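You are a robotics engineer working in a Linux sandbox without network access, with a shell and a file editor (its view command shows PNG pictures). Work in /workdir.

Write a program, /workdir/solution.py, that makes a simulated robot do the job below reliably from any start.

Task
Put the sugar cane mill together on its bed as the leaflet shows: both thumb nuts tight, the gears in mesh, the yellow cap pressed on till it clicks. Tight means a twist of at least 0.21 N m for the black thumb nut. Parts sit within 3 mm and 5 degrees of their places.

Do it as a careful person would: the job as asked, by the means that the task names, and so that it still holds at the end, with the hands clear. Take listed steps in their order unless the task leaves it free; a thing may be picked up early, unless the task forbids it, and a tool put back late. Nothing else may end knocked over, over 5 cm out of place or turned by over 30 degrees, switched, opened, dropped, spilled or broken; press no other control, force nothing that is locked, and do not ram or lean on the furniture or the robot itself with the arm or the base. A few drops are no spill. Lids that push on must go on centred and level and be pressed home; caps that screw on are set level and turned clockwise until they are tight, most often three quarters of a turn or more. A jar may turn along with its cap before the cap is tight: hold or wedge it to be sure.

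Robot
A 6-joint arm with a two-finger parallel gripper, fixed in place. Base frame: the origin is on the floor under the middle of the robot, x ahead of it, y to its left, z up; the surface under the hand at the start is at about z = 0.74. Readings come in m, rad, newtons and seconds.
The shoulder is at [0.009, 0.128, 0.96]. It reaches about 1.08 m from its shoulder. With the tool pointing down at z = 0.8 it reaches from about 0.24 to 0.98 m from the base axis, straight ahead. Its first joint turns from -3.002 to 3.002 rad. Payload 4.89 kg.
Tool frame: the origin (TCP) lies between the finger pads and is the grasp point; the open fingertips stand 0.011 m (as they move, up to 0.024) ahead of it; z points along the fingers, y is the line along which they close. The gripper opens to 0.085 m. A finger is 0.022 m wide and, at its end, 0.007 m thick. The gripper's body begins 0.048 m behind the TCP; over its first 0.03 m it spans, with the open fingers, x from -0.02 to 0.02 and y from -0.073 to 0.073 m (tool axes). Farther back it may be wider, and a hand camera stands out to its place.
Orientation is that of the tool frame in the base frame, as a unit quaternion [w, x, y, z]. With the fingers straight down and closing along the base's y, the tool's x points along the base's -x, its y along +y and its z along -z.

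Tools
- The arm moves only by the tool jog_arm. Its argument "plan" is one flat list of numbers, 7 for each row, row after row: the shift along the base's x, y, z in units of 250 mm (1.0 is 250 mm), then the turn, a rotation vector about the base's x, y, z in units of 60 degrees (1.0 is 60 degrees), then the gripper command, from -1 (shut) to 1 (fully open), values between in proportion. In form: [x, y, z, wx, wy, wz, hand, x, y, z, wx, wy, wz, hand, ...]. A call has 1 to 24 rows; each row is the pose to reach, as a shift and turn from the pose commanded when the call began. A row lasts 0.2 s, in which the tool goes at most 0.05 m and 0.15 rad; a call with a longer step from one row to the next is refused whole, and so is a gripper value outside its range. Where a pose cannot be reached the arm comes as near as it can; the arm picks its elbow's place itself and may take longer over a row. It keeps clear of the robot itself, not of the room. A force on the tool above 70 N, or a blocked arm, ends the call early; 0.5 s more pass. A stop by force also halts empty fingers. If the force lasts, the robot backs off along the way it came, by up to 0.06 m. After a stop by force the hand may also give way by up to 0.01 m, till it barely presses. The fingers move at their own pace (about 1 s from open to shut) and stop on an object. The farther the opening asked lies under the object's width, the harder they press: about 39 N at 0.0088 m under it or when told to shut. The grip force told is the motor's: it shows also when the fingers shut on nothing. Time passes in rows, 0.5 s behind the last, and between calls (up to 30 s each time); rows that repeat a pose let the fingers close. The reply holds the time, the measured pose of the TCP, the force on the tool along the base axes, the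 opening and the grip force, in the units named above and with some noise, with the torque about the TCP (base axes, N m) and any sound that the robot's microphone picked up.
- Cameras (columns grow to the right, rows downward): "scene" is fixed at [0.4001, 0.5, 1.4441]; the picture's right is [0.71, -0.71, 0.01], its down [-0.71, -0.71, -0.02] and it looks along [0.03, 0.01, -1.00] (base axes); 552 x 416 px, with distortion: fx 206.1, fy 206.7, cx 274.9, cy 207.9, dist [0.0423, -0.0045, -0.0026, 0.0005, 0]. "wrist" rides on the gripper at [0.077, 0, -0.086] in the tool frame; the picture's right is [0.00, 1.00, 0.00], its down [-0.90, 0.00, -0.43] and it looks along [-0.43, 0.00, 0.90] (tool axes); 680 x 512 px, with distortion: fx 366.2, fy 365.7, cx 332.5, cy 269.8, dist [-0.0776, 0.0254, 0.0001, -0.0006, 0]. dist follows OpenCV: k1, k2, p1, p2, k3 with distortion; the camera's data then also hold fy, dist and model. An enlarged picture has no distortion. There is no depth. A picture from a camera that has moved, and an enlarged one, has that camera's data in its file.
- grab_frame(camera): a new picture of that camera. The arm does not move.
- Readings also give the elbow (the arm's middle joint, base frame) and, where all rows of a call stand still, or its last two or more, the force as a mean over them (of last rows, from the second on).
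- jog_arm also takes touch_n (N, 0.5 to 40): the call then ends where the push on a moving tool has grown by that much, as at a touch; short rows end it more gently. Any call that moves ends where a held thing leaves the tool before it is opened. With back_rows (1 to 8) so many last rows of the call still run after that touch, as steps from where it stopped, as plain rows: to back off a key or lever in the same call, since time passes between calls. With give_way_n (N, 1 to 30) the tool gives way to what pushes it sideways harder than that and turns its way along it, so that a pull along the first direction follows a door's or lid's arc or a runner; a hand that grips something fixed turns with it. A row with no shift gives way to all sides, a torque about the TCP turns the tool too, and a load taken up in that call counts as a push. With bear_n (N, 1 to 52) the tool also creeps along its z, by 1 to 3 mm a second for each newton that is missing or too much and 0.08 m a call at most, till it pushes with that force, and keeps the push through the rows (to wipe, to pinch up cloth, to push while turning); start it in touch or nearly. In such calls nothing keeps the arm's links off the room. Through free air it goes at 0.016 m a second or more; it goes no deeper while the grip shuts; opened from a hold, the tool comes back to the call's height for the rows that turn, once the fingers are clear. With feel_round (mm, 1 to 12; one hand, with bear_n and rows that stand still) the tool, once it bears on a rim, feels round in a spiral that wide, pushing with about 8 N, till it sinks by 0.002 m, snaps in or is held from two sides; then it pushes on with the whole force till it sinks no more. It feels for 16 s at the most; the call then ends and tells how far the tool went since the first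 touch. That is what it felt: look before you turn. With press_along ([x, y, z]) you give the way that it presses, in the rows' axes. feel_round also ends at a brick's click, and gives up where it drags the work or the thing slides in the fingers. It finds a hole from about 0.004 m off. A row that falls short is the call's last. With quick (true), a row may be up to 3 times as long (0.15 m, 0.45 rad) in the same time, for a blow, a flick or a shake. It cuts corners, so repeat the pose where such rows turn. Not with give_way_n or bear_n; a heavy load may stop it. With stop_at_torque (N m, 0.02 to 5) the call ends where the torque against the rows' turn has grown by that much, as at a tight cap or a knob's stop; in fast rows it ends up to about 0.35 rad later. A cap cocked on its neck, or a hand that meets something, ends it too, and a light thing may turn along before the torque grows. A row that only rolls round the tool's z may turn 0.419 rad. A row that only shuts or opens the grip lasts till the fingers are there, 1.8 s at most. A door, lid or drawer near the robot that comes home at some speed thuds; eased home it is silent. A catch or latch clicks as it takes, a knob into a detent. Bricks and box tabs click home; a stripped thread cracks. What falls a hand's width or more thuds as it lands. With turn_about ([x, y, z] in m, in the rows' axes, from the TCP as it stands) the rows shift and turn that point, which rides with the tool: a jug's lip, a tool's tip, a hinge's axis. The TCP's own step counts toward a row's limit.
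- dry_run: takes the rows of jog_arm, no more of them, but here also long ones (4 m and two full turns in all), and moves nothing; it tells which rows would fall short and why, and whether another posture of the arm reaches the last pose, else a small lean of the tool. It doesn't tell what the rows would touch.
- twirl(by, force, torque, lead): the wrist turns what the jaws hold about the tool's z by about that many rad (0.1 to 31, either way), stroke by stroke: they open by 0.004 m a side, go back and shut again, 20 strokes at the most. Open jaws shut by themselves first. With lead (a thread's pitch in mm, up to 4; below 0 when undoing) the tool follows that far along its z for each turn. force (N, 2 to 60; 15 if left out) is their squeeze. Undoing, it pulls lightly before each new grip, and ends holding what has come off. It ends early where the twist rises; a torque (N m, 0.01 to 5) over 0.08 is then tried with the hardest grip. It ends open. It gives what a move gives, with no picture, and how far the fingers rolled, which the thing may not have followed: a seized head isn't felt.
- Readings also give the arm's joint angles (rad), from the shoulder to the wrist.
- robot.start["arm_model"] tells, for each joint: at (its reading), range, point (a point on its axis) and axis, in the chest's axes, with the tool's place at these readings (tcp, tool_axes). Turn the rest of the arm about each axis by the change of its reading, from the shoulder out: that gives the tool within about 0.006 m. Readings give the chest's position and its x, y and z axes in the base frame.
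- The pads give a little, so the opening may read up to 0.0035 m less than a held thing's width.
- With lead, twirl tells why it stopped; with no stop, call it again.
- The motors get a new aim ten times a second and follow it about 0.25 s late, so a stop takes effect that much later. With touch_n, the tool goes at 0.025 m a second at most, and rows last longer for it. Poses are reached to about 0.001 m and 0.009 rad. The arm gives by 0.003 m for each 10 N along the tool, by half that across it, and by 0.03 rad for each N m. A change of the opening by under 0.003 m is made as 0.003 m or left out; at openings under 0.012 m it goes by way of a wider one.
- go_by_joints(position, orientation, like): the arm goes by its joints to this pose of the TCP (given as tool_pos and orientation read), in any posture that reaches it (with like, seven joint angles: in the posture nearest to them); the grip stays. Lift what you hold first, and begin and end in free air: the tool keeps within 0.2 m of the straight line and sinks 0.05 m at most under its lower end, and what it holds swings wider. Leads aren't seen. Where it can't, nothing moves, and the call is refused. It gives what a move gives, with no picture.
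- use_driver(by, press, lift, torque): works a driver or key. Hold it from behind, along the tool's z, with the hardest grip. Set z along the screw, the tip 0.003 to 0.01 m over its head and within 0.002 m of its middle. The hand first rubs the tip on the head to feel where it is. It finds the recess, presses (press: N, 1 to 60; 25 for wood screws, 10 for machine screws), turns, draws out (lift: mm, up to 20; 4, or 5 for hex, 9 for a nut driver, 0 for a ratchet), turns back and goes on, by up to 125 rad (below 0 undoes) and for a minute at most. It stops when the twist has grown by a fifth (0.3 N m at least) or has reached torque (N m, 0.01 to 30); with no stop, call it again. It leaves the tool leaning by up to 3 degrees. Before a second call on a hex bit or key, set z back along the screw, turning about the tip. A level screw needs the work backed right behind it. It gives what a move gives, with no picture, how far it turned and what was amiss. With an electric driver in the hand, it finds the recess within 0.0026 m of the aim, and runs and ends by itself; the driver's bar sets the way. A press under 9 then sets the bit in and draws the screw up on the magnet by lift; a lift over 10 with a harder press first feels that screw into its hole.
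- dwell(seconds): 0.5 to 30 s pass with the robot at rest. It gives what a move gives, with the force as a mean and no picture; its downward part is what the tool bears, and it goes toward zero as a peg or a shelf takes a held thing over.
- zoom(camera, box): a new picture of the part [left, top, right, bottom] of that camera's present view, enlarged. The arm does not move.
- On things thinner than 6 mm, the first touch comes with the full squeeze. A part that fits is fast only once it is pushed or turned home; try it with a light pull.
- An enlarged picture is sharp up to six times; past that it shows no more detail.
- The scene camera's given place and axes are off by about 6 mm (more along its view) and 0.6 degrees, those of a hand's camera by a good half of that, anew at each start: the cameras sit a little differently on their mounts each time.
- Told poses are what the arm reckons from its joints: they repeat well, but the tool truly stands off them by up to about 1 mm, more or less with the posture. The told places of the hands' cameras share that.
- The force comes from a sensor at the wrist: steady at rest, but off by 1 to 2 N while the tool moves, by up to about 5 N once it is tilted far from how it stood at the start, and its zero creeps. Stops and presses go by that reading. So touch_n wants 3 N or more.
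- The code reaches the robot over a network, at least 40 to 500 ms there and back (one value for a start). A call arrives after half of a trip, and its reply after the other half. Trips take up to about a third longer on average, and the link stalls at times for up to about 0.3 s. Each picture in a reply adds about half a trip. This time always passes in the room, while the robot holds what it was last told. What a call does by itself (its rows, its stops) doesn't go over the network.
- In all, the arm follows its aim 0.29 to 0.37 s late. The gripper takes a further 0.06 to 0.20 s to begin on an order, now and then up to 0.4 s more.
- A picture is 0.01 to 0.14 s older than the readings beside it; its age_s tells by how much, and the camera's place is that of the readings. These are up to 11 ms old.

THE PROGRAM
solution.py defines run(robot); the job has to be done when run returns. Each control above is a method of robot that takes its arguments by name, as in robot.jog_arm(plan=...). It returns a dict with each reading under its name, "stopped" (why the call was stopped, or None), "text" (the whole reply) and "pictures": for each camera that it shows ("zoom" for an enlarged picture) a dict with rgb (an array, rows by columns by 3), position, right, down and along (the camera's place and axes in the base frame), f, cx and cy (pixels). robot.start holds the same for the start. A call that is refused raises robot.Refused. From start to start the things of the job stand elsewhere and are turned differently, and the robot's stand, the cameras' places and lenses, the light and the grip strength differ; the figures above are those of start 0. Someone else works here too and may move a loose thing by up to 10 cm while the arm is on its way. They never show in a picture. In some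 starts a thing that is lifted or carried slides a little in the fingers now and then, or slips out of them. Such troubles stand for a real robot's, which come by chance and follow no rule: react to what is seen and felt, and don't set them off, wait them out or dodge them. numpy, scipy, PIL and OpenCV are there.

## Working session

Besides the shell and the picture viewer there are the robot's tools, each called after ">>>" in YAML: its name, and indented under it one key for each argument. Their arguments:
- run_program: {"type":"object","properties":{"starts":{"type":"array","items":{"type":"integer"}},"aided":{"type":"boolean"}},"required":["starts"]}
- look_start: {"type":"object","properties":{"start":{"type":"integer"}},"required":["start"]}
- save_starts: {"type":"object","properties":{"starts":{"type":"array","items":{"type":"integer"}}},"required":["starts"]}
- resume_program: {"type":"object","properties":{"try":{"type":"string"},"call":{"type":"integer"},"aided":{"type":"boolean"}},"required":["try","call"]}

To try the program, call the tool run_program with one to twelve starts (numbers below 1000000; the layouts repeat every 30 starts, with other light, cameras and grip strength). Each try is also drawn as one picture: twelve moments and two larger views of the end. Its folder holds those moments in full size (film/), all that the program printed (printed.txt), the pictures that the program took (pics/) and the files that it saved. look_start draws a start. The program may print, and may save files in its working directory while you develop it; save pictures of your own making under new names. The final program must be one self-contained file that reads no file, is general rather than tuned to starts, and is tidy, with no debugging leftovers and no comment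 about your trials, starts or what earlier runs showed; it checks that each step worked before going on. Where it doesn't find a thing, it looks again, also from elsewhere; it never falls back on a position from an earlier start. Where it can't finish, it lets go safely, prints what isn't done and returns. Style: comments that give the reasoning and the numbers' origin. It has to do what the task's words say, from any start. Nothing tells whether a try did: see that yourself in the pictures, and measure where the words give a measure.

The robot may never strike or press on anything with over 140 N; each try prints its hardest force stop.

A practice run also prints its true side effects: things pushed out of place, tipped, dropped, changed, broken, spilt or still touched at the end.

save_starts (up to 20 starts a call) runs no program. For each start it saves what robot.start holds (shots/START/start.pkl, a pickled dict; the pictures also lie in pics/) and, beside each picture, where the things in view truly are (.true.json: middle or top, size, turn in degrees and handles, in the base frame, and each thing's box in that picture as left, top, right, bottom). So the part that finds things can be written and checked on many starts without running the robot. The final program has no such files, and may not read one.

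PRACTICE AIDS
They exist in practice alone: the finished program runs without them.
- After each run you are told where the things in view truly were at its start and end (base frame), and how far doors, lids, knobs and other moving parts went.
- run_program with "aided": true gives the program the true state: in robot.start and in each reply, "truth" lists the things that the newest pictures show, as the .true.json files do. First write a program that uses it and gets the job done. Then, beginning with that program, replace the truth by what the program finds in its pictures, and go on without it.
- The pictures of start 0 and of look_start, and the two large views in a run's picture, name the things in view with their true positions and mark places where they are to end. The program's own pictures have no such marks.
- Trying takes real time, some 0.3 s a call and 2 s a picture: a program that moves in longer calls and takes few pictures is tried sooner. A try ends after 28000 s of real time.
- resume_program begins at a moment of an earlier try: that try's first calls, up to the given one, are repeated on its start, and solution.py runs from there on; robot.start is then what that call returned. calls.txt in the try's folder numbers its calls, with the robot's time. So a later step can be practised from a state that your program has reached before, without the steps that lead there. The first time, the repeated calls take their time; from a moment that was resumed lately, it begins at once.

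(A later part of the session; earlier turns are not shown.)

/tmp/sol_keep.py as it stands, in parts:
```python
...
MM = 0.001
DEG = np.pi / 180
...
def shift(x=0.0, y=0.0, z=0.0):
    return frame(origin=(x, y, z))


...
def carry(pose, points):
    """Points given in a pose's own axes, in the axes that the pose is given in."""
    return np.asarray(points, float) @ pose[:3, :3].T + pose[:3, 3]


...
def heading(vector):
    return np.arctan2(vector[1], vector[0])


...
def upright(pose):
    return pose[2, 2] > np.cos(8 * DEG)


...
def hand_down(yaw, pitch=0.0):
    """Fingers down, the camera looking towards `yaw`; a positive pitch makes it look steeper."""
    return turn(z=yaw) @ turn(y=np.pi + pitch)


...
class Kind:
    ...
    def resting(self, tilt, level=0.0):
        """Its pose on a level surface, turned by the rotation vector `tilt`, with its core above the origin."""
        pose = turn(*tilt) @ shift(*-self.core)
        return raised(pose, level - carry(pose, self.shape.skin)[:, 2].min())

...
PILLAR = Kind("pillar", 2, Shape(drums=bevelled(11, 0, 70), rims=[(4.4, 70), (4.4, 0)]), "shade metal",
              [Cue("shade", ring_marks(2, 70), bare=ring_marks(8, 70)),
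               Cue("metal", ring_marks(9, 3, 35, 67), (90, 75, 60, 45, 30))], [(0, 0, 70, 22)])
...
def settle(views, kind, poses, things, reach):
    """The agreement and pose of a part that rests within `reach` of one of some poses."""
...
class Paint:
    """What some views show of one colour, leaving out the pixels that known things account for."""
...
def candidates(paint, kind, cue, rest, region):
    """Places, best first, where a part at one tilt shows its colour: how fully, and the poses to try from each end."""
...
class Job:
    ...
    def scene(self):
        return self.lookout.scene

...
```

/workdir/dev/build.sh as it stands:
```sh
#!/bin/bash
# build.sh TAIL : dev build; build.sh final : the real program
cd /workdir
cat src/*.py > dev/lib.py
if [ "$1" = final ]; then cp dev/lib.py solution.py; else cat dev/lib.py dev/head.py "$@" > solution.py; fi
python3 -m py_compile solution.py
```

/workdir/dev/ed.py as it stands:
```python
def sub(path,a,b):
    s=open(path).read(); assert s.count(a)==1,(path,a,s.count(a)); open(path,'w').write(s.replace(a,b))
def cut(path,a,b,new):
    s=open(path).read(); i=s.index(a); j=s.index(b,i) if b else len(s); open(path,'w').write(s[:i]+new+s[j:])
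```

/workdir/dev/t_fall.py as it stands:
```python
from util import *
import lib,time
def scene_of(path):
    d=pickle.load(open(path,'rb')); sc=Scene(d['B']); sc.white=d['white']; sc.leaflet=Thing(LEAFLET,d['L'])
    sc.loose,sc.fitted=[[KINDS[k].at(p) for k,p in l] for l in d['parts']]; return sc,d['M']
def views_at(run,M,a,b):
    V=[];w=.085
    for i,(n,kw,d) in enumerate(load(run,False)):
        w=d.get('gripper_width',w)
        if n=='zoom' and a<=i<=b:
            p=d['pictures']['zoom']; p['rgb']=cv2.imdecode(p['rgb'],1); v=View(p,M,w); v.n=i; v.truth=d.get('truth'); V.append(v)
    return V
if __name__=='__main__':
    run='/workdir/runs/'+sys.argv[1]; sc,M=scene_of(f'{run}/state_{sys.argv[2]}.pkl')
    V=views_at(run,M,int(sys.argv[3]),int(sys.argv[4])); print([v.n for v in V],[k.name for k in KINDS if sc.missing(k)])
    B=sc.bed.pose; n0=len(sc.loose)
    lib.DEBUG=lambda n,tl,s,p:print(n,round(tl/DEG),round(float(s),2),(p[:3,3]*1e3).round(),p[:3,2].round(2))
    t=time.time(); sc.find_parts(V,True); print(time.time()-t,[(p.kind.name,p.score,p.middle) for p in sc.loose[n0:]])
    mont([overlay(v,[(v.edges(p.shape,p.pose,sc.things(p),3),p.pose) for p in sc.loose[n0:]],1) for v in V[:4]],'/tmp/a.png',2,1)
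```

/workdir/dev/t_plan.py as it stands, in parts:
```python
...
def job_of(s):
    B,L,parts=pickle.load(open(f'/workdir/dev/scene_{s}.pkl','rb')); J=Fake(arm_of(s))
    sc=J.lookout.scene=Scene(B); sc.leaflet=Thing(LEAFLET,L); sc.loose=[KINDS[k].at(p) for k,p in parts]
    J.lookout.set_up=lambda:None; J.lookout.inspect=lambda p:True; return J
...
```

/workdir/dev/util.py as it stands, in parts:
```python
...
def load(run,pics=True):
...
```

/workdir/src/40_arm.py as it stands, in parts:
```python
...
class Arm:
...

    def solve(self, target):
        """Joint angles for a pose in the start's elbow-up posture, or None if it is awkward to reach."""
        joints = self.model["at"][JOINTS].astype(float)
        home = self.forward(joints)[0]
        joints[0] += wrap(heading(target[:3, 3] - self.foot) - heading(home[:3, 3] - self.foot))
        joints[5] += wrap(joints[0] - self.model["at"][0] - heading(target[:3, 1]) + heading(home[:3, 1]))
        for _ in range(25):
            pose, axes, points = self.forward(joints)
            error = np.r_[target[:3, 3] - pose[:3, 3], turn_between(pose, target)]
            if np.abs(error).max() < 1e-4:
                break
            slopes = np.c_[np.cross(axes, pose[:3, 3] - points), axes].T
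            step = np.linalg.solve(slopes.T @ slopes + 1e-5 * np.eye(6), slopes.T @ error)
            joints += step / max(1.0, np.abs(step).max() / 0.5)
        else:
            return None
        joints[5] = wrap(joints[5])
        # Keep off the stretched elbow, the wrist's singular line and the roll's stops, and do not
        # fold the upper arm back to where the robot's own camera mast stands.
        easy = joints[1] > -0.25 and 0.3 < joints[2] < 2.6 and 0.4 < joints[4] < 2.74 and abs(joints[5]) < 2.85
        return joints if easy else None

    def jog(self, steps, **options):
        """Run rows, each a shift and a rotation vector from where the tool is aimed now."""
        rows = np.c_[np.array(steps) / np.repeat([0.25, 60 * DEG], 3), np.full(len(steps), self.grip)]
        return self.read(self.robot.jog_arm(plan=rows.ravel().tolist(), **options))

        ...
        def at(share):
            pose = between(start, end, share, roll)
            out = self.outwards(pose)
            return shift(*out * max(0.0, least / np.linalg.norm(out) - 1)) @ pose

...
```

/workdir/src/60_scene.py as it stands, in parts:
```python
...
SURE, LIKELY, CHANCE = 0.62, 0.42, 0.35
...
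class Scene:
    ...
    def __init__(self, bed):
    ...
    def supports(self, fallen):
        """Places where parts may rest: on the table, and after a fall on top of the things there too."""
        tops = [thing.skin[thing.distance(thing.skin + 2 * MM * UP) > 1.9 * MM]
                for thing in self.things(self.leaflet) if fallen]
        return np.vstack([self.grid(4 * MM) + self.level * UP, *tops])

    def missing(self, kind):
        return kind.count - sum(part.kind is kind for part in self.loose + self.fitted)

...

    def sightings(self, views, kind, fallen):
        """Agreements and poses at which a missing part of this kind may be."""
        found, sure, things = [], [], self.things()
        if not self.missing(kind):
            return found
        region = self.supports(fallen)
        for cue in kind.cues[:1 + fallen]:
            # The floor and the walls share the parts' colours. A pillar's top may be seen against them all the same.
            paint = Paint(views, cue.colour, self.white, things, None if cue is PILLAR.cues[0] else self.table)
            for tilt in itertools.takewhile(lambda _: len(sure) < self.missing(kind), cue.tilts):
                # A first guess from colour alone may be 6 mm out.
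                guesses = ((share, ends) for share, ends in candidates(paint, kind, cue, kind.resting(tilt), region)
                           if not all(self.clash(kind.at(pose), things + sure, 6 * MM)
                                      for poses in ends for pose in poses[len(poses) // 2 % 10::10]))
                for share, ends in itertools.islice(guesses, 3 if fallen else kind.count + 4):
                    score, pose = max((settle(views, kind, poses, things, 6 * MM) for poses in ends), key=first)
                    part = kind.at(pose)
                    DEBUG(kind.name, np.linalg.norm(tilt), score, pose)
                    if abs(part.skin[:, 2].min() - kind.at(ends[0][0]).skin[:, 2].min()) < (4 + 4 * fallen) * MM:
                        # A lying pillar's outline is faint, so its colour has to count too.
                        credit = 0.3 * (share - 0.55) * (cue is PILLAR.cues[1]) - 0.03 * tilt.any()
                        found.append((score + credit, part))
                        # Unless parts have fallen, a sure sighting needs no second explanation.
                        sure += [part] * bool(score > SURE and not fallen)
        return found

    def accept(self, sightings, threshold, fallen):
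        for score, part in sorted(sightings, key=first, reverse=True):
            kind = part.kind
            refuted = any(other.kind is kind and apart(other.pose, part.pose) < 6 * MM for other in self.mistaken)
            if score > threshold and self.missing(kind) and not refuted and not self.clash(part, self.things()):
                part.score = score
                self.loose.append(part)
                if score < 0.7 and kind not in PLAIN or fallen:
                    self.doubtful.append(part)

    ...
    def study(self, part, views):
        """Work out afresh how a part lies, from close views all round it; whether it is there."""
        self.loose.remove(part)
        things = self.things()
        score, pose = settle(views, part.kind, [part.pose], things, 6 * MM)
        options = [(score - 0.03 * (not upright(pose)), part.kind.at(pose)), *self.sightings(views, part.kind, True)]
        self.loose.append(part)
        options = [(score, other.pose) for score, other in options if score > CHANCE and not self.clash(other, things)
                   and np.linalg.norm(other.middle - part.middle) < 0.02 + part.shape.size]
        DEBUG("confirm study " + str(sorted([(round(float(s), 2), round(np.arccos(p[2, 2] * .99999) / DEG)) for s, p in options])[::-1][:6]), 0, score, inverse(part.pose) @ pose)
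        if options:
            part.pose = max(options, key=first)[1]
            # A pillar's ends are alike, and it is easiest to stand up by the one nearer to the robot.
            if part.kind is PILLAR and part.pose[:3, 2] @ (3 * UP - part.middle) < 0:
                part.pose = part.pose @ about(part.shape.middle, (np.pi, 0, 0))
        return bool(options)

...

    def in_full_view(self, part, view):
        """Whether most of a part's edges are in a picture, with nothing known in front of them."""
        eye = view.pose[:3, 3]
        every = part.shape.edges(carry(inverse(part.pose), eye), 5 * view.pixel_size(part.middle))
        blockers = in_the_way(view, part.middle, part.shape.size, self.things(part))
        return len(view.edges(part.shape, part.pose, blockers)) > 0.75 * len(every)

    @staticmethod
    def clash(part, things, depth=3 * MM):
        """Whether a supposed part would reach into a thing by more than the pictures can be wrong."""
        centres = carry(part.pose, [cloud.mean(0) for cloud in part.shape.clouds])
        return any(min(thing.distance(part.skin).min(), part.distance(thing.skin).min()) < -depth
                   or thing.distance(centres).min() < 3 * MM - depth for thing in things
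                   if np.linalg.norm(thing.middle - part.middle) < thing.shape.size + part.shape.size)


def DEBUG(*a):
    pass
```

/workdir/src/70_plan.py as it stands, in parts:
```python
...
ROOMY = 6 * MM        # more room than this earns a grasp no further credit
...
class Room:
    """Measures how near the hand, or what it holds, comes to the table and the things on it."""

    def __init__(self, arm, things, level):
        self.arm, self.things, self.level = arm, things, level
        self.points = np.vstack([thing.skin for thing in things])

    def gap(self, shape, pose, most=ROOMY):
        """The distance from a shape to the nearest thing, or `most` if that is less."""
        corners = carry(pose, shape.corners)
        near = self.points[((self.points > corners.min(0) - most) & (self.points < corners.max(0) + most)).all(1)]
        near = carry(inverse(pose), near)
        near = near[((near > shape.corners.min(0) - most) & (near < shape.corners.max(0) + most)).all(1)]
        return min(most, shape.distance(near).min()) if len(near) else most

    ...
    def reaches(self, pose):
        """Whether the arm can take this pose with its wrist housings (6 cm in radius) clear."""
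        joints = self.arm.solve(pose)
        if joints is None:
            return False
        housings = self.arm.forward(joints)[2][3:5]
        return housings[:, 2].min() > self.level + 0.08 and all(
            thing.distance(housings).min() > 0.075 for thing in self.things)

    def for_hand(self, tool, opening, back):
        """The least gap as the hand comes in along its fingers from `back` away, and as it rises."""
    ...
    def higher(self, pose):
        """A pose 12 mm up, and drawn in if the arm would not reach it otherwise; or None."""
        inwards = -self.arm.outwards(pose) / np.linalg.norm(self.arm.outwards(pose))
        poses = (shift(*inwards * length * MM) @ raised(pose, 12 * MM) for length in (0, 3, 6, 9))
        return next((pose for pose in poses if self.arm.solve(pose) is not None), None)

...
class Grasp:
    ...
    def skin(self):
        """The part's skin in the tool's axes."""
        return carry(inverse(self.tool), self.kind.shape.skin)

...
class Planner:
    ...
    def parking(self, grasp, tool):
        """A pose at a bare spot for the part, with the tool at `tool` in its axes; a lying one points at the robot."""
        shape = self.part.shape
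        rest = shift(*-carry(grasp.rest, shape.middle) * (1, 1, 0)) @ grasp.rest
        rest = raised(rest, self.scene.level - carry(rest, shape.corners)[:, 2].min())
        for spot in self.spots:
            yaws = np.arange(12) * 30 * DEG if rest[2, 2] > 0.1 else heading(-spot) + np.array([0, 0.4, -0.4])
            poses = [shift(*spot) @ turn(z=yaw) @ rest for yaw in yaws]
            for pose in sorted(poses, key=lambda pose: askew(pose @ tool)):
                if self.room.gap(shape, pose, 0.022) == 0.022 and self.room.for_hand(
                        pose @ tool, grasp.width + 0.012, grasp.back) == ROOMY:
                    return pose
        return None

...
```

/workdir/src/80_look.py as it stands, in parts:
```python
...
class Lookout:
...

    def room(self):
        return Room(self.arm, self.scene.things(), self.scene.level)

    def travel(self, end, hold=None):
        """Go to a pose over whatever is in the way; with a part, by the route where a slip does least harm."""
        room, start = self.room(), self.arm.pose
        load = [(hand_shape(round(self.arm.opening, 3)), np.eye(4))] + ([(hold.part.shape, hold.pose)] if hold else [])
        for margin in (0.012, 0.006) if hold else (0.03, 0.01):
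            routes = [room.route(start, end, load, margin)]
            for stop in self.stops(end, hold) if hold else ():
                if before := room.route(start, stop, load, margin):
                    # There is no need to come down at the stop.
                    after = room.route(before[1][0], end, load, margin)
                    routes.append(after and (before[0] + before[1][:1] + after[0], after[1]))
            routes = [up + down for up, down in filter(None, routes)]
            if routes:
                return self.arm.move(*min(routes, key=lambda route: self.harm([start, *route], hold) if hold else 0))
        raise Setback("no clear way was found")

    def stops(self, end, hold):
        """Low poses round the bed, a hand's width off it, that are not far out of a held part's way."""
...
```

```bash
cd /workdir; cat > /tmp/d.py <<'E'
import pickle,numpy as np,collections,re,cv2
D=[x for s in (2,13) for x in pickle.load(open(f'/workdir/runs/017_start{s}/dry.pkl','rb'))]
print(collections.Counter(re.sub(r'[-\d.]+','#',d[3]) for d in D).most_common(8))
bad=np.array(['every row' not in d[3] for d in D]); J=np.array([d[1] for d in D]); P=np.array([d[2] for d in D])
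for name,v in [('elbow',J[:,2]),('shoulder',J[:,1]),('wrist',J[:,4])]+[(f'r{k}',np.hypot(*P[:,k,:2].T)) for k in (2,3,4,5)]:
    e=np.linspace(v.min(),v.max(),13); print(name,[(round(a,2),f'{bad[(v>=a)&(v<=b)].sum()}/{((v>=a)&(v<=b)).sum()}') for a,b in zip(e.tolist(),e[1:])])
for d,b in zip(D,bad):
    if b and d[1][2]<2.62 and d[1][1]>-.25: print(d[0][:3,3].round(2),d[1].round(2),d[3][:90])
E
python3 /tmp/d.py | cut -c1-400 | head -60
```

```text
[('every row is in reach', 908), ("would fall short: row # (row #: the arm would meet the robot's body; short by # m and # rad; no clear posture reaches the last pose from here; it does with the tool turned by [#, #, #] rad about the base axes)", 50), ('would fall short: row # (row #: joint # at its end (# is at the shoulder); short by # m and # rad; another posture of the arm reaches the last pos
elbow [(2.2, '2/88'), (2.25, '8/115'), (2.3, '6/96'), (2.35, '8/116'), (2.4, '16/122'), (2.45, '12/106'), (2.5, '10/97'), (2.55, '6/84'), (2.6, '10/53'), (2.65, '6/64'), (2.7, '0/36'), (2.75, '8/23')]
shoulder [(-0.45, '12/39'), (-0.32, '16/78'), (-0.19, '8/149'), (-0.06, '8/181'), (0.06, '16/199'), (0.19, '14/156'), (0.32, '4/99'), (0.45, '2/39'), (0.58, '2/22'), (0.7, '2/24'), (0.83, '4/10'), (0.96, '4/4')]
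wrist [(0.45, '2/10'), (0.63, '10/41'), (0.82, '8/44'), (1.01, '8/50'), (1.19, '10/80'), (1.38, '12/126'), (1.57, '34/477'), (1.75, '6/56'), (1.94, '0/34'), (2.13, '0/44'), (2.31, '0/24'), (2.5, '2/14')]
r2 [(0.0, '0/78'), (0.04, '10/200'), (0.07, '28/202'), (0.1, '24/175'), (0.13, '10/103'), (0.17, '4/84'), (0.2, '4/70'), (0.23, '2/24'), (0.26, '0/18'), (0.3, '4/18'), (0.33, '2/16'), (0.36, '4/12')]
r3 [(0.12, '4/6'), (0.14, '12/25'), (0.17, '8/32'), (0.2, '10/72'), (0.22, '22/134'), (0.25, '16/120'), (0.27, '6/157'), (0.3, '4/111'), (0.32, '10/159'), (0.35, '0/106'), (0.37, '0/62'), (0.4, '0/16')]
r4 [(0.18, '0/4'), (0.2, '4/6'), (0.22, '14/45'), (0.25, '16/105'), (0.27, '12/127'), (0.29, '26/148'), (0.32, '10/137'), (0.34, '4/121'), (0.36, '6/155'), (0.39, '0/112'), (0.41, '0/30'), (0.43, '0/10')]
r5 [(0.28, '2/6'), (0.31, '0/6'), (0.33, '26/94'), (0.35, '10/105'), (0.37, '18/120'), (0.39, '6/145'), (0.42, '14/140'), (0.44, '8/129'), (0.46, '8/125'), (0.48, '0/80'), (0.5, '0/41'), (0.53, '0/9')]
[ 0.44 -0.33  0.79] [-1.36  1.09  2.5   4.55  0.8  -2.54] would fall short: row 3 (row 3: the arm would meet the robot's body; short by 0.031 m and 
[0.11 0.41 0.88] [ 1.12  0.    2.3   2.3   1.57 -2.76] would fall short: row 3 (row 3: joint 6 at its end (1 is at the shoulder); short by 0.01 m
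[ 0.19 -0.5   0.76] [-1.77  0.59  2.44  3.47  1.19  1.79] would fall short: row 3 (row 3: joint 6 at its end (1 is at the shoulder); short by 0.031 
[ 0.09 -0.46  0.8 ] [-1.8   0.3   2.26  2.56  1.57  1.56] would fall short: row 3 (row 3: joint 6 at its end (1 is at the shoulder); short by 0.039 
[0.07 0.32 0.93] [ 1.34 -0.22  2.34  2.03  1.87 -2.43] would fall short: row 3 (row 3: joint 6 at its end (1 is at the shoulder); short by 0.022 
[ 0.16 -0.37  0.82] [-2.07  0.17  2.38  2.04  1.01 -1.03] would fall short: row 3 (row 3: the arm would meet the robot's body; short by 0.047 m and 
[ 0.09 -0.34  0.9 ] [-1.89 -0.24  2.44  2.21  1.57 -0.13] would fall short: row 3 (row 3: the arm would meet the robot's body; short by 0.028 m and 
[ 0.14 -0.45  0.79] [-1.69  0.32  2.28  2.6   1.57  2.01] would fall short: row 3 (row 3: joint 6 at its end (1 is at the shoulder); short by 0.031 
[0.26 0.5  0.89] [ 1.01  0.46  2.45  3.82  1.75 -2.33] would fall short: row 3 (row 3: joint 6 at its end (1 is at the shoulder); short by 0.009 
[ 0.3  -0.3   0.81] [-1.24  0.12  2.44  2.56  1.57  2.08] would fall short: row 3 (row 3: joint 6 at its end (1 is at the shoulder); short by 0.03 m
[ 0.29 -0.48  0.77] [-1.73  0.87  2.45  3.95  0.82 -0.24] would fall short: row 3 (row 3: the arm would meet the robot's body; short by 0.004 m and 
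[0.28 0.31 0.95] [ 0.67 -0.24  2.34  2.21  1.68 -2.77] would fall short: row 3 (row 3: joint 6 at its end (1 is at the shoulder); short by 0.009 
[ 0.14 -0.37  0.77] [-1.71  0.24  2.5   2.75  1.57  1.58] would fall short: row 3 (row 3: joint 6 at its end (1 is at the shoulder); short by 0.049 
[0.27 0.36 0.9 ] [ 0.72 -0.02  2.26  2.24  1.57 -2.62] would fall short: row 3 (row 3: joint 6 at its end (1 is at the shoulder); short by 0.011 
[ 0.11 -0.46  0.79] [-1.94  0.34  2.5   3.09  1.26 -1.6 ] would fall short: row 3 (row 3: the arm would meet the robot's body; short by 0.022 m and 
[ 0.13 -0.49  0.84] [-2.04  0.29  2.49  3.04  0.93 -1.05] would fall short: row 3 (row 3: the arm would meet the robot's body; short by 0.039 m and 
[ 0.37 -0.38  0.76] [-1.61  1.02  2.56  4.17  0.66  0.16] would fall short: row 3 (row 3: the arm would meet the robot's body; short by 0.021 m and 
[0.13 0.39 0.83] [ 1.03  0.12  2.34  2.34  1.54 -2.33] would fall short: row 3 (row 3: joint 6 at its end (1 is at the shoulder); short by 0.024 
[ 0.22 -0.49  0.79] [-1.6   0.94  2.5   4.42  1.39  0.13] would fall short: row 3 (row 3: the arm would meet the robot's body; short by 0.016 m and 
[ 0.07 -0.39  0.78] [-1.95  0.21  2.47  2.67  1.5   0.89] would fall short: row 3 (row 3: the arm would meet the robot's body; short by 0.035 m and 
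[ 0.26 -0.39  0.87] [-1.41  0.08  2.25  2.32  1.57  2.1 ] would fall short: row 3 (row 3: joint 6 at its end (1 is at the shoulder); short by 0.022 
[ 0.15 -0.49  0.93] [-1.87  0.    2.41  2.82  1.15 -0.11] would fall short: row 3 (row 3: the arm would meet the robot's body; short by 0.004 m and 
[ 0.14 -0.33  0.9 ] [-1.92 -0.24  2.42  2.02  1.33  0.74] would fall short: row 3 (row 3: the arm would meet the robot's body; short by 0.029 m and 
[ 0.23 -0.28  0.88] [-1.46 -0.24  2.51  2.27  1.57  1.74] would fall short: row 3 (row 3: joint 6 at its end (1 is at the shoulder); short by 0.04 m
[ 0.19 -0.32  0.8 ] [-1.58  0.07  2.56  2.63  1.57  1.98] would fall short: row 3 (row 3: joint 6 at its end (1 is at the shoulder); short by 0.038 
[ 0.09 -0.38  0.88] [-1.99 -0.08  2.36  2.18  1.38 -1.28] would fall short: row 3 (row 3: the arm would meet the robot's body; short by 0.047 m and 
[ 0.08 -0.44  0.93] [-2.26 -0.11  2.43  2.24  0.85  1.58] would fall short: row 3 (row 3: the arm would meet the robot's body; short by 0.046 m and 
[ 0.08 -0.38  0.76] [-1.88  0.28  2.5   2.77  1.57  1.87] would fall short: row 3 (row 3: joint 6 at its end (1 is at the shoulder); short by 0.043 
[ 0.09 -0.36  0.76] [-1.87  0.25  2.55  2.79  1.57 -1.12] would fall short: row 3 (row 3: the arm would meet the robot's body; short by 0.012 m and 
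[ 0.44 -0.33  0.79] [-1.36  1.09  2.5   4.55  0.8  -2.54] would fall short: row 3 (row 3: the arm would meet the robot's body; short by 0.031 m and 
[0.11 0.41 0.88] [ 1.12  0.    2.3   2.3   1.57 -2.76] would fall short: row 3 (row 3: joint 6 at its end (1 is at the shoulder); short by 0.01 m
[ 0.19 -0.5   0.76] [-1.77  0.59  2.44  3.47  1.19  1.79] would fall short: row 3 (row 3: joint 6 at its end (1 is at the shoulder); short by 0.031 
[ 0.09 -0.46  0.8 ] [-1.8   0.3   2.26  2.56  1.57  1.56] would fall short: row 3 (row 3: joint 6 at its end (1 is at the shoulder); short by 0.039 
[0.07 0.32 0.93] [ 1.34 -0.22  2.34  2.03  1.87 -2.43] would fall short: row 3 (row 3: joint 6 at its end (1 is at the shoulder); short by 0.022 
[ 0.16 -0.37  0.82] [-2.07  0.17  2.38  2.04  1.01 -1.03] would fall short: row 3 (row 3: the arm would meet the robot's body; short by 0.047 m and 
[ 0.09 -0.34  0.9 ] [-1.89 -0.24  2.44  2.21  1.57 -0.13] would fall short: row 3 (row 3: the arm would meet the robot's body; short by 0.027 m and 
[ 0.14 -0.45  0.79] [-1.69  0.32  2.28  2.6   1.57  2.01] would fall short: row 3 (row 3: joint 6 at its end (1 is at the shoulder); short by 0.031 
[0.26 0.5  0.89] [ 1.01  0.46  2.45  3.82  1.75 -2.33] would fall short: row 3 (row 3: joint 6 at its end (1 is at the shoulder); short by 0.009 
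[ 0.3  -0.3   0.81] [-1.24  0.12  2.44  2.56  1.57  2.08] would fall short: row 3 (row 3: joint 6 at its end (1 is at the shoulder); short by 0.03 m
[ 0.29 -0.48  0.77] [-1.73  0.87  2.45  3.95  0.82 -0.24] would fall short: row 3 (row 3: the arm would meet the robot's body; short by 0.004 m and 
[0.28 0.31 0.95] [ 0.67 -0.24  2.34  2.21  1.68 -2.77] would fall short: row 3 (row 3: joint 6 at its end (1 is at the shoulder); short by 0.009 
[ 0.14 -0.37  0.77] [-1.71  0.24  2.5   2.75  1.57  1.58] would fall short: row 3 (row 3: joint 6 at its end (1 is at the shoulder); short by 0.049 
[0.27 0.36 0.9 ] [ 0.72 -0.02  2.26  2.24  1.57 -2.62] would fall short: row 3 (row 3: joint 6 at its end (1 is at the shoulder); short by 0.011 
[ 0.11 -0.46  0.79] [-1.94  0.34  2.5   3.09  1.26 -1.6 ] would fall short: row 3 (row 3: the arm would meet the robot's body; short by 0.022 m and 
[ 0.13 -0.49  0.84] [-2.04  0.29  2.49  3.04  0.93 -1.05] would fall short: row 3 (row 3: the arm would meet the robot's body; short by 0.038 m and 
[ 0.37 -0.38  0.76] [-1.61  1.02  2.56  4.17  0.66  0.16] would fall short: row 3 (row 3: the arm would meet the robot's body; short by 0.021 m and 
[0.13 0.39 0.83] [ 1.03  0.12  2.34  2.34  1.54 -2.33] would fall short: row 3 (row 3: joint 6 at its end (1 is at the shoulder); short by 0.024 
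[ 0.22 -0.49  0.79] [-1.6   0.94  2.5   4.42  1.39  0.13] would fall short: row 3 (row 3: the arm would meet the robot's body; short by 0.016 m and 
[ 0.07 -0.39  0.78] [-1.95  0.21  2.47  2.67  1.5   0.89] would fall short: row 3 (row 3: the arm would meet the robot's body; short by 0.034 m and 
[ 0.26 -0.39  0.87] [-1.4   0.08  2.25  2.32  1.57  2.1 ] would fall short: row 3 (row 3: joint 6 at its end (1 is at the shoulder); short by 0.022 
[ 0.15 -0.49  0.93] [-1.87  0.    2.41  2.82  1.15 -0.11] would fall short: row 3 (row 3: the arm would meet the robot's body; short by 0.004 m and 
[ 0.14 -0.33  0.9 ] [-1.92 -0.24  2.42  2.02  1.33  0.74] would fall short: row 3 (row 3: the arm would meet the robot's body; short by 0.029 m and 
```

```bash
cd /workdir; cat > /tmp/d.py <<'E'
import pickle,numpy as np,collections,re,cv2
D=[x for x in pickle.load(open(f'/workdir/runs/017_start2/dry.pkl','rb')) if 'joint 6' not in x[3]]
bad=np.array(['every row' not in d[3] for d in D]); J=np.array([d[1] for d in D]); P=np.array([d[2] for d in D])
im=np.full((500,1500,3),255,np.uint8)
for k,(a,b) in enumerate([(0,1),(0,2),(1,2)]):
    for j,bd in zip(J,bad):
        u=(j[a]-J[:,a].min())/np.ptp(J[:,a]); v=(j[b]-J[:,b].min())/np.ptp(J[:,b])
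        cv2.circle(im,(int(k*500+20+u*460),int(480-v*460)),4 if bd else 2,(0,0,255) if bd else (0,120,0),-1)
    cv2.putText(im,f'j{a} {J[:,a].min():.2f}..{J[:,a].max():.2f} / j{b} {J[:,b].min():.2f}..{J[:,b].max():.2f}',(k*500+20,14),0,.5,(0,0,0))
cv2.imwrite('/tmp/a.png',im)
for d,b in sorted(zip(D,bad),key=lambda x:x[0][1][0]):
    if b: print(d[0][:3,3].round(2),d[1].round(2),d[2][2].round(2),d[2][3].round(2),d[3][31:70])
E
python3 /tmp/d.py | cut -c1-200 | head -60
```

```text
[ 0.13 -0.39  0.94] [-2.36 -0.3   2.59  1.99  0.65 -2.42] [0.15 0.08 1.37] [-0.06 -0.13  1.11]  the arm would meet the robot's body; s
[ 0.08 -0.44  0.93] [-2.26 -0.11  2.43  2.24  0.85  1.58] [0.1  0.03 1.38] [-0.09 -0.19  1.12]  the arm would meet the robot's body; s
[ 0.14 -0.38  0.82] [-2.22  0.12  2.65  2.58  0.84  0.64] [ 0.04 -0.04  1.38] [-0.05 -0.16  1.02]  the arm would meet the robot's body; s
[ 0.16 -0.37  0.82] [-2.07  0.17  2.38  2.04  1.01 -1.03] [ 0.03 -0.07  1.38] [-0.07 -0.26  1.05]  the arm would meet the robot's body; s
[ 0.25 -0.22  0.91] [-2.05 -0.43  2.6   1.51  0.97 -1.18] [0.15 0.16 1.35] [-0.   -0.13  1.13]  the arm would meet the robot's body; s
[ 0.13 -0.49  0.84] [-2.04  0.29  2.49  3.04  0.93 -1.05] [ 0.01 -0.11  1.37] [-0.05 -0.23  1.  ]  the arm would meet the robot's body; s
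[ 0.17 -0.39  0.92] [-1.99 -0.27  2.65  2.69  1.01  0.48] [0.11 0.1  1.37] [ 0.   -0.15  1.09]  the arm would meet the robot's body; s
[ 0.09 -0.38  0.88] [-1.99 -0.08  2.36  2.18  1.38 -1.28] [0.08 0.03 1.38] [-0.04 -0.24  1.13]  the arm would meet the robot's body; s
[ 0.12 -0.35  0.86] [-1.96 -0.19  2.63  2.58  1.34 -0.58] [0.1  0.07 1.38] [ 0.   -0.16  1.08]  the arm would meet the robot's body; s
[ 0.07 -0.39  0.78] [-1.95  0.21  2.47  2.67  1.5   0.89] [ 0.03 -0.09  1.38] [-0.03 -0.25  1.02]  the arm would meet the robot's body; s
[ 0.11 -0.46  0.79] [-1.94  0.34  2.5   3.09  1.26 -1.6 ] [ 0.02 -0.13  1.36] [-0.03 -0.24  0.99]  the arm would meet the robot's body; s
[ 0.14 -0.33  0.9 ] [-1.92 -0.24  2.42  2.02  1.33  0.74] [0.1  0.09 1.37] [-0.01 -0.21  1.15]  the arm would meet the robot's body; s
[ 0.14 -0.34  0.77] [-1.91  0.17  2.67  2.86  1.33 -1.41] [ 0.04 -0.07  1.38] [ 0.   -0.18  1.01]  the arm would meet the robot's body; s
[ 0.09 -0.34  0.9 ] [-1.89 -0.24  2.44  2.21  1.57 -0.13] [0.1  0.09 1.37] [-0.   -0.21  1.14]  the arm would meet the robot's body; s
[ 0.15 -0.49  0.93] [-1.87  0.    2.41  2.82  1.15 -0.11] [ 0.07 -0.    1.39] [-0.01 -0.25  1.09]  the arm would meet the robot's body; s
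[ 0.09 -0.36  0.76] [-1.87  0.25  2.55  2.79  1.57 -1.12] [ 0.04 -0.1   1.37] [-0.   -0.23  1.  ]  the arm would meet the robot's body; s
[ 0.29 -0.48  0.77] [-1.73  0.87  2.45  3.95  0.82 -0.24] [ 0.02 -0.32  1.23] [ 0.03 -0.25  0.85]  the arm would meet the robot's body; s
[ 0.37 -0.38  0.76] [-1.61  1.02  2.56  4.17  0.66  0.16] [ 0.05 -0.36  1.18] [ 0.06 -0.2   0.83]  the arm would meet the robot's body; s
[ 0.22 -0.49  0.79] [-1.6   0.94  2.5   4.42  1.39  0.13] [ 0.06 -0.34  1.21] [ 0.06 -0.23  0.84]  the arm would meet the robot's body; s
[ 0.45 -0.15  0.78] [-1.36  0.8   2.77  3.44  0.46  0.73] [ 0.13 -0.3   1.26] [ 0.1  -0.14  0.9 ]  the arm would meet the robot's body; s
[ 0.44 -0.33  0.79] [-1.36  1.09  2.5   4.55  0.8  -2.54] [ 0.15 -0.37  1.16] [ 0.11 -0.2   0.8 ]  the arm would meet the robot's body; s
[ 0.43 -0.    0.83] [-1.09  0.1   2.79  2.5   0.65  1.23] [ 0.09 -0.04  1.38] [ 0.13 -0.12  1.  ]  the arm would meet the robot's body; s
[ 0.38 -0.16  0.91] [-0.94 -0.36  2.79  2.99  1.43 -0.98] [-0.02  0.13  1.36] [ 0.13 -0.08  1.06]  the arm would meet the robot's body; s
[ 0.34 -0.19  0.9 ] [-0.84 -0.21  2.8   3.19  1.8  -1.35] [0.01 0.07 1.38] [ 0.14 -0.08  1.04]  the arm would meet the robot's body; s
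[ 0.39 -0.06  0.9 ] [0.07 0.26 2.63 3.08 2.69 1.11] [0.17 0.01 1.37] [0.27 0.02 0.99]  the arm would meet the robot's body; s
[0.13 0.32 0.93] [ 0.92 -0.36  2.41  2.05  1.57 -0.89] [-0.04 -0.11  1.36] [0.17 0.16 1.18]  the arm would meet the robot's body; s
[0.07 0.33 0.95] [ 1.11 -0.37  2.38  2.01  1.57  2.17] [-0.02 -0.14  1.36] [0.14 0.18 1.19]  the arm would meet the robot's body; s
```

View /tmp/a.png

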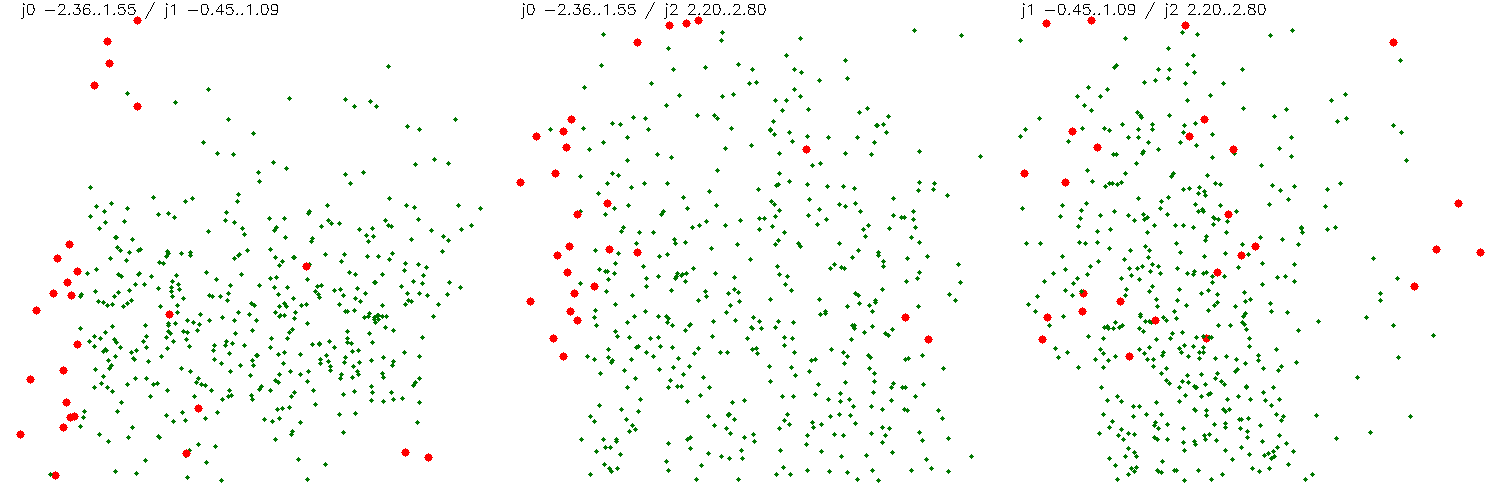

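```bash
cd /workdir; cat > /tmp/e.py <<'E'
import sys; sys.path.insert(0,'/workdir/dev')
from ed import *
p='src/40_arm.py'
sub(p,'''    def solve(self, target):
        """Joint angles for a pose in the start's elbow-up posture, or None if it is awkward to reach."""''',
'''    @staticmethod
    def ease(joints):
        """How far a posture is from an awkward one; below zero if it is awkward.

        The robot's mast and body are in the way of an arm that is turned far to the right, leant back or
        folded under. The other limits are the stretched elbow, the wrist's singular line and the roll's stops.
        """
        base, shoulder, elbow, _, wrist, roll = joints
        return min(base + 1.78, shoulder + 0.25, 2.6 - elbow, 3.25 - shoulder - elbow,
                   elbow - 0.3, 1.17 - abs(wrist - np.pi / 2), 2.85 - abs(roll))

    def solve(self, target, slack=0.0):
        """Joint angles for a pose in the start's elbow-up posture, or None if it is more awkward than `slack`."""''')
cut(p,'''        # Keep off the stretched elbow''','''    def jog(''','''        return joints if self.ease(joints) > -slack else None

''')
p='src/70_plan.py'
sub(p,'''    def __init__(self, arm, things, level):
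        self.arm, self.things, self.level = arm, things, level
''','''    def __init__(self, arm, things, level, slack=0.0):
        self.arm, self.things, self.level, self.slack = arm, things, level, slack
''')
sub(p,'''        joints = self.arm.solve(pose)
        if joints is None:
            return False''','''        joints = self.arm.solve(pose, self.slack)
        if joints is None:
            return False''')
sub(p,'''        """A pose 12 mm up, and drawn in if the arm would not reach it otherwise; or None."""''','''        """A pose 12 mm up, and drawn in or out if the arm would not reach it otherwise; or None."""''')
sub(p,'''for length in (0, 3, 6, 9))
        return next((pose for pose in poses if self.arm.solve(pose) is not None), None)''','''for length in (0, 3, 6, 9, -4, -8))
        return next((pose for pose in poses if self.arm.solve(pose, self.slack) is not None), None)''')
sub(p,'''                if self.room.gap(shape, pose, 0.022) == 0.022 and self.room.for_hand(
                        pose @ tool, grasp.width + 0.012, grasp.back) == ROOMY:
                    return pose''','''                # What is laid down is next taken by a hand that leans over its upper end.
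                again = shift(*carry(pose, shape.middle)[:2], self.scene.level + 0.025) @ hand_down(
                    heading(-pose[:3, 2]), -45 * DEG)
                if self.room.gap(shape, pose, 0.022) == 0.022 and all(
                        self.room.for_hand(hand, grasp.width + 0.012, grasp.back) == ROOMY
                        for hand in [pose @ tool] + [again] * bool(rest[2, 2] < 0.1)):
                    return pose''')
p='src/80_look.py'
sub(p,'''    def room(self):
        return Room(self.arm, self.scene.things(), self.scene.level)
''','''    def room(self, slack=0.0):
        return Room(self.arm, self.scene.things(), self.scene.level, slack)
''')
sub(p,'''        room, start = self.room(), self.arm.pose
        load =''','''        # An arm that stands awkwardly has to be let out through postures that are as bad.
        room, start = self.room(slack=max(0.0, 0.05 - self.arm.ease(self.arm.joints))), self.arm.pose
        load =''')
p='src/60_scene.py'
cut(p,'''    def sightings(self''','''    def accept(''','''    def sightings(self, views, kind, fallen, near=None):
        """Agreements and poses at which a missing part of this kind may be: anywhere, or close by a point."""
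        found, sure, things = [], [], self.things()
        if not self.missing(kind):
            return found
        region, tries = self.supports(fallen), 3 if fallen else kind.count + 4
        if near is not None:
            region, tries = region[np.linalg.norm((region - near)[:, :2], axis=1) < 0.02 + kind.shape.size], 1
        for cue in kind.cues[:1 + fallen]:
            # The floor and the walls share the parts' colours. A pillar's top may be seen against them all the same.
            paint = Paint(views, cue.colour, self.white, things, None if cue is PILLAR.cues[0] else self.table)
            # Seen from afar, a fallen part's edges fit poorly, so its colour counts too. A lying pillar's always do.
            worth = 0.5 if fallen and near is None else 0.3 * (cue is PILLAR.cues[1])
            for tilt in itertools.takewhile(lambda _: len(sure) < self.missing(kind), cue.tilts):
                # A first guess from colour alone may be 6 mm out.
                guesses = ((share, ends) for share, ends in candidates(paint, kind, cue, kind.resting(tilt), region)
                           if not all(self.clash(kind.at(pose), things + sure, 6 * MM)
                                      for poses in ends for pose in poses[len(poses) // 2 % 10::10]))
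                for share, ends in itertools.islice(guesses, tries):
                    score, pose = max((settle(views, kind, poses, things, 6 * MM) for poses in ends), key=first)
                    part = kind.at(pose)
                    DEBUG(kind.name, np.linalg.norm(tilt), score, pose)
                    if abs(part.skin[:, 2].min() - kind.at(ends[0][0]).skin[:, 2].min()) < (4 + 4 * fallen) * MM:
                        found.append((score + worth * (share - 0.55) - 0.03 * tilt.any() - self.sunk(part), part))
                        # Unless parts have fallen, a sure sighting needs no second explanation.
                        sure += [part] * bool(score > SURE and not fallen)
        return found

    def sunk(self, part):
        """What a supposed part's agreement is marked down by: 0.03 for each millimetre too far into the table."""
        return 0.03 * max(0.0, (self.level - part.skin[:, 2].min()) / MM - 1.5)

''')
cut(p,'''        options = [(score - 0.03 * (not upright''','''        DEBUG("confirm study''','''        options = [(score - 0.03 * (not upright(pose)) - self.sunk(part.kind.at(pose)), part.kind.at(pose)),
                   *self.sightings(views, part.kind, True, part.middle)]
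        self.loose.append(part)
        options = [(score, other.pose) for score, other in options if score > LIKELY and not self.clash(other, things)]
''')
E
python3 /tmp/e.py && dev/build.sh dev/tail_trace.py; cd dev; export OMP_NUM_THREADS=1; (timeout 570 python3 -u t_fall3.py ns 016_start2 016_start3 > /tmp/o1 2>&1 & timeout 570 python3 -u t_fall3.py ns 016_start8 016_start13 > /tmp/o2 2>&1; wait); cat /tmp/o1 /tmp/o2 | cut -c1-260
```

```text
016_start2 77 near 9 [('bush tilt 0/0 off [-1.3 -0.4  0.6]', 1.07)] missing []
016_start2 91 study 40 True bush tilt 0/0 off [-1.  -0.3  1.3] [(0.94, 0), (0.94, 0), (0.88, 0), (0.5, 35)]
016_start2 109 near 13 [('thumb nut tilt 180/180 off [-0.2 -0.3  1.2]', 1.01)] missing []
016_start2 125 study 35 True thumb nut tilt 180/180 off [-0.1 -0.5  1.3] [(0.89, 180), (0.8, 0), (0.8, 0), (0.78, 174), (0.47, 20)]
016_start2 142 near 12 [('pillar tilt 90/90 off [-0.7 -0.5  0.7]', 0.44)] missing []
016_start2 158 study 8 False pillar tilt 0/90 off [ 3.8  3.5 24.6] <<<< []
016_start2 219 study 10 True pillar tilt 90/90 off [-0.6 -0.7  1. ] [(0.73, 90)]
016_start3 54 near 14 [('bush tilt 65/0 off [55.5 70.2 22.1] <<<<', 0.42)] missing []
016_start3 88 study 35 True bush tilt 65/65 off [-0.4  0.1  0.4] [(0.65, 65), (0.56, 68)]
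016_start8 54 near 11 [('bush tilt 60/65 off [-0.2 -0.   0.9]', 0.59)] missing []
016_start8 69 study 40 True bush tilt 65/65 off [-0.3  0.5  0.6] [(0.7, 65)]
016_start8 109 near 14 [('thumb nut tilt 0/37 off [-1.3  0.8 -1.5] <<<<', 0.76)] missing []
016_start8 123 study 37 True thumb nut tilt 37/37 off [-0.4  0.8  0.6] [(0.63, 37), (0.62, 36)]
016_start8 157 study 34 True thumb nut tilt 180/180 off [ 0.  -0.   0.3] [(0.87, 180), (0.78, 0), (0.78, 0), (0.42, 20)]
016_start8 172 near 7 [('cap tilt 100 at [375. 791. 771.] (no truth)', 0.42)] missing []
016_start8 209 study 13 False cap tilt 0 at [734. 448. 748.] (no truth) []
016_start8 216 study 12 False cap tilt 0 at [738. 455. 748.] (no truth) []
016_start13 53 near 13 [('thumb nut tilt 8/0 off [1.1 1.1 2.1] <<<<', 0.97)] missing []
016_start13 67 study 33 True thumb nut tilt 0/0 off [0.2 0.6 1.5] [(0.84, 0), (0.84, 0), (0.78, 0), (0.48, 176)]
016_start13 84 near 10 [('pillar tilt 90/90 off [-0.9  1.3  0.5]', 0.66)] missing []
016_start13 98 study 5 True pillar tilt 90/90 off [-0.9  1.2  0.6] [(0.68, 90)]
016_start13 138 near 12 [('strainer tilt 180/66 off [-0.9  1.2 -6.2] <<<<', 0.65)] missing []
016_start13 154 study 34 True strainer tilt 66/66 off [-0.6  0.5  0.3] [(0.66, 66)]
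```

```bash
cd /workdir/dev; export OMP_NUM_THREADS=1; timeout 500 python3 -u t_fall3.py sv 016_start2:158 2>&1 | cut -c1-200; grep -n "^\[ 1[4-6][0-9]" ../runs/016_start2/trace.txt | cut -c1-200 | head
```

```text
016_start2 158 study 6 False pillar tilt 0/90 off [ 3.8  3.5 24.6] <<<< []
      pillar 0 0.25 [728. -84. 817.] 0
      pillar 90 0.31 [ 742. -128.  751.] 90
      pillar 75 0.29 [677. -34. 750.] 75
      pillar 60 0.22 [763. -67. 826.] 60
      pillar 45 0.19 [759. -73. 824.] 45
      pillar 30 0.18 [737. -43. 746.] 30
      confirm stud 0 0.09 [-1. -7.  0.] 0
95:[ 142    479] take_stock [-236. -180.   53.] 
96:[ 150    505]       confirm side roller 0.75 [-0.  -0.4  0.1 -0.1  0.  -9.7]
97:[ 150    505]       confirm king roller 0.71 [-0.5  0.3  0.2 -0.  -0.   0.1]
98:[ 150    505]       confirm crank 0.82 [-0.2 -0.5 -0.1  0.  -0.   0. ]
99:[ 150    505]       confirm bush 0.87 [-0.2 -0.3  0.2 -0.  -0.  -0. ]
100:[ 150    505]       confirm strainer 0.85 [ 0.9 -0.1  0.1  0.   0.  -0. ]
101:[ 150    505]       confirm pillar 0.69 [ 0.   0.   0.1  0.   0.1 -0. ]
102:[ 150    505]       confirm bush 0.86 [-0.5 -0.2 -0.  -0.   0.   0. ]
103:[ 158    542]       confirm study [(0.77, 90), (0.7, 90)] 0.73 [-0.3  0.1  0.1  0.2  0.  -0. ]
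104:[ 158    542]    check -> (True, '<pillar [-224.  -88.  -23.] tilt 90>')
```

```bash
cd /workdir; cat > /tmp/e.py <<'E'
import sys; sys.path.insert(0,'/workdir/dev')
from ed import *
p='src/60_scene.py'
sub(p,'''            region, tries = region[np.linalg.norm((region - near)[:, :2], axis=1) < 0.02 + kind.shape.size], 1
''','''            region = region[np.linalg.norm((region - near)[:, :2], axis=1) < 0.02 + kind.shape.size]
            tries = 3 if kind.shape.size > 0.035 else 1
''')
E
python3 /tmp/e.py && dev/build.sh dev/tail_trace.py; cd dev; export OMP_NUM_THREADS=1; (timeout 570 python3 -u t_plan.py 1 5 6 7 > /tmp/o1 2>&1 & timeout 570 python3 -u t_plan.py 9 11 14 16 19 > /tmp/o2 2>&1; wait); cat /tmp/o1 /tmp/o2 | cut -c1-200
```

```text
== start 1
    stage strainer worth 5.3 lean 20->20 w 38 slide 0 [52, 55, 43]
    stage side roller worth 6.0 lean 1->0 w 46 slide 0 lying [76, 55, 43]
    stage side roller worth 2.7 lean 40->50 w 46 slide 0 [51, 82, 70]
   total 37 routing 29
== start 5
    stage king roller worth 4.5 lean 30->30 w 46 slide 0 lying [99, 138, 42]
    stage king roller worth 2.7 lean 40->50 w 46 slide 0 [63, 96, 84]
    stage side roller worth 5.8 lean 10->10 w 46 slide 0 [73, 100, 76]
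    stage top plate worth 3.4 lean 40->40 w 44 slide 0 [134, 102, 210, 150, 42]
    stage gear worth 5.8 lean 10->10 w 24 slide 0 [61, 52]
   total 41 routing 35
== start 6
    stage crank worth 2.4 lean 0->0 w 22 slide 90 [86, 53]
    stage pillar worth 5.3 lean 20->20 w 22 slide 0 [94, 73, 61]
   total 49 routing 39
== start 7
    fit top plate worth 5.6 lean 0->0 w 44 slide 25 [36, 39, 171, 210, 198]
    stage gear worth 5.3 lean 20->20 w 56 slide 0 [50, 53, 101, 89, 41]
    stage cap worth 5.8 lean 10->10 w 22 slide 0 [40, 43]
   total 42 routing 31
== start 9
    stage side roller worth 5.8 lean 11->10 w 46 slide 0 lying [76, 127, 43]
    stage bush worth 4.5 lean 30->30 w 28 slide 0 [41, 44, 80, 56, 44]
    stage king roller worth 4.5 lean 30->30 w 46 slide 0 [107, 119, 86, 86]
    stage side roller worth 2.7 lean 50->40 w 46 slide 0 [50, 71]
   none pillar
    stage top plate worth 5.3 lean 20->20 w 44 slide 0 [75, 87, 66, 42]
   total 40 routing 26
== start 11
    stage crank worth 3.0 lean 0->0 w 22 slide 30 [108, 75]
    stage strainer worth 5.3 lean 20->20 w 38 slide 0 [87, 111, 135, 186, 42]
    stage side roller worth 6.0 lean 1->0 w 46 slide 0 lying [76, 43]
    stage side roller worth 2.7 lean 50->40 w 46 slide 0 [50, 71]
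   total 39 routing 31
== start 14
    stage king roller worth 2.6 lean 41->50 w 46 slide 0 [133, 84]
   total 37 routing 33
== start 16
    fit strainer worth 1.0 lean 0->0 w 38 slide 0 [96, 97, 85]
    stage king roller worth 4.1 lean 18->10 w 46 slide 0 lying [82, 110, 50]
    stage king roller worth 2.7 lean 50->40 w 46 slide 0 [50, 97, 85]
    stage side roller worth 5.6 lean 9->10 w 46 slide 0 lying [74, 67, 79, 43]
    stage side roller worth 2.7 lean 50->40 w 46 slide 0 [50, 71]
    fit top plate worth 5.4 lean 0->0 w 44 slide 25 [48, 39, 171, 210, 198]
   total 56 routing 42
== start 19
    stage crank worth 2.2 lean 0->0 w 22 slide 105 [86, 77, 53]
    stage side roller worth 5.8 lean 11->10 w 46 slide 0 lying [65, 67, 79, 55, 43]
    stage side roller worth 2.7 lean 50->40 w 46 slide 0 [50, 71]
    stage side roller worth 5.3 lean 20->20 w 46 slide 0 [177, 96]
    stage pillar worth 5.8 lean 10->10 w 22 slide 0 [126, 105, 93]
    stage pillar worth 5.3 lean 20->20 w 22 slide 0 [94, 73, 61]
   total 66 routing 47
```

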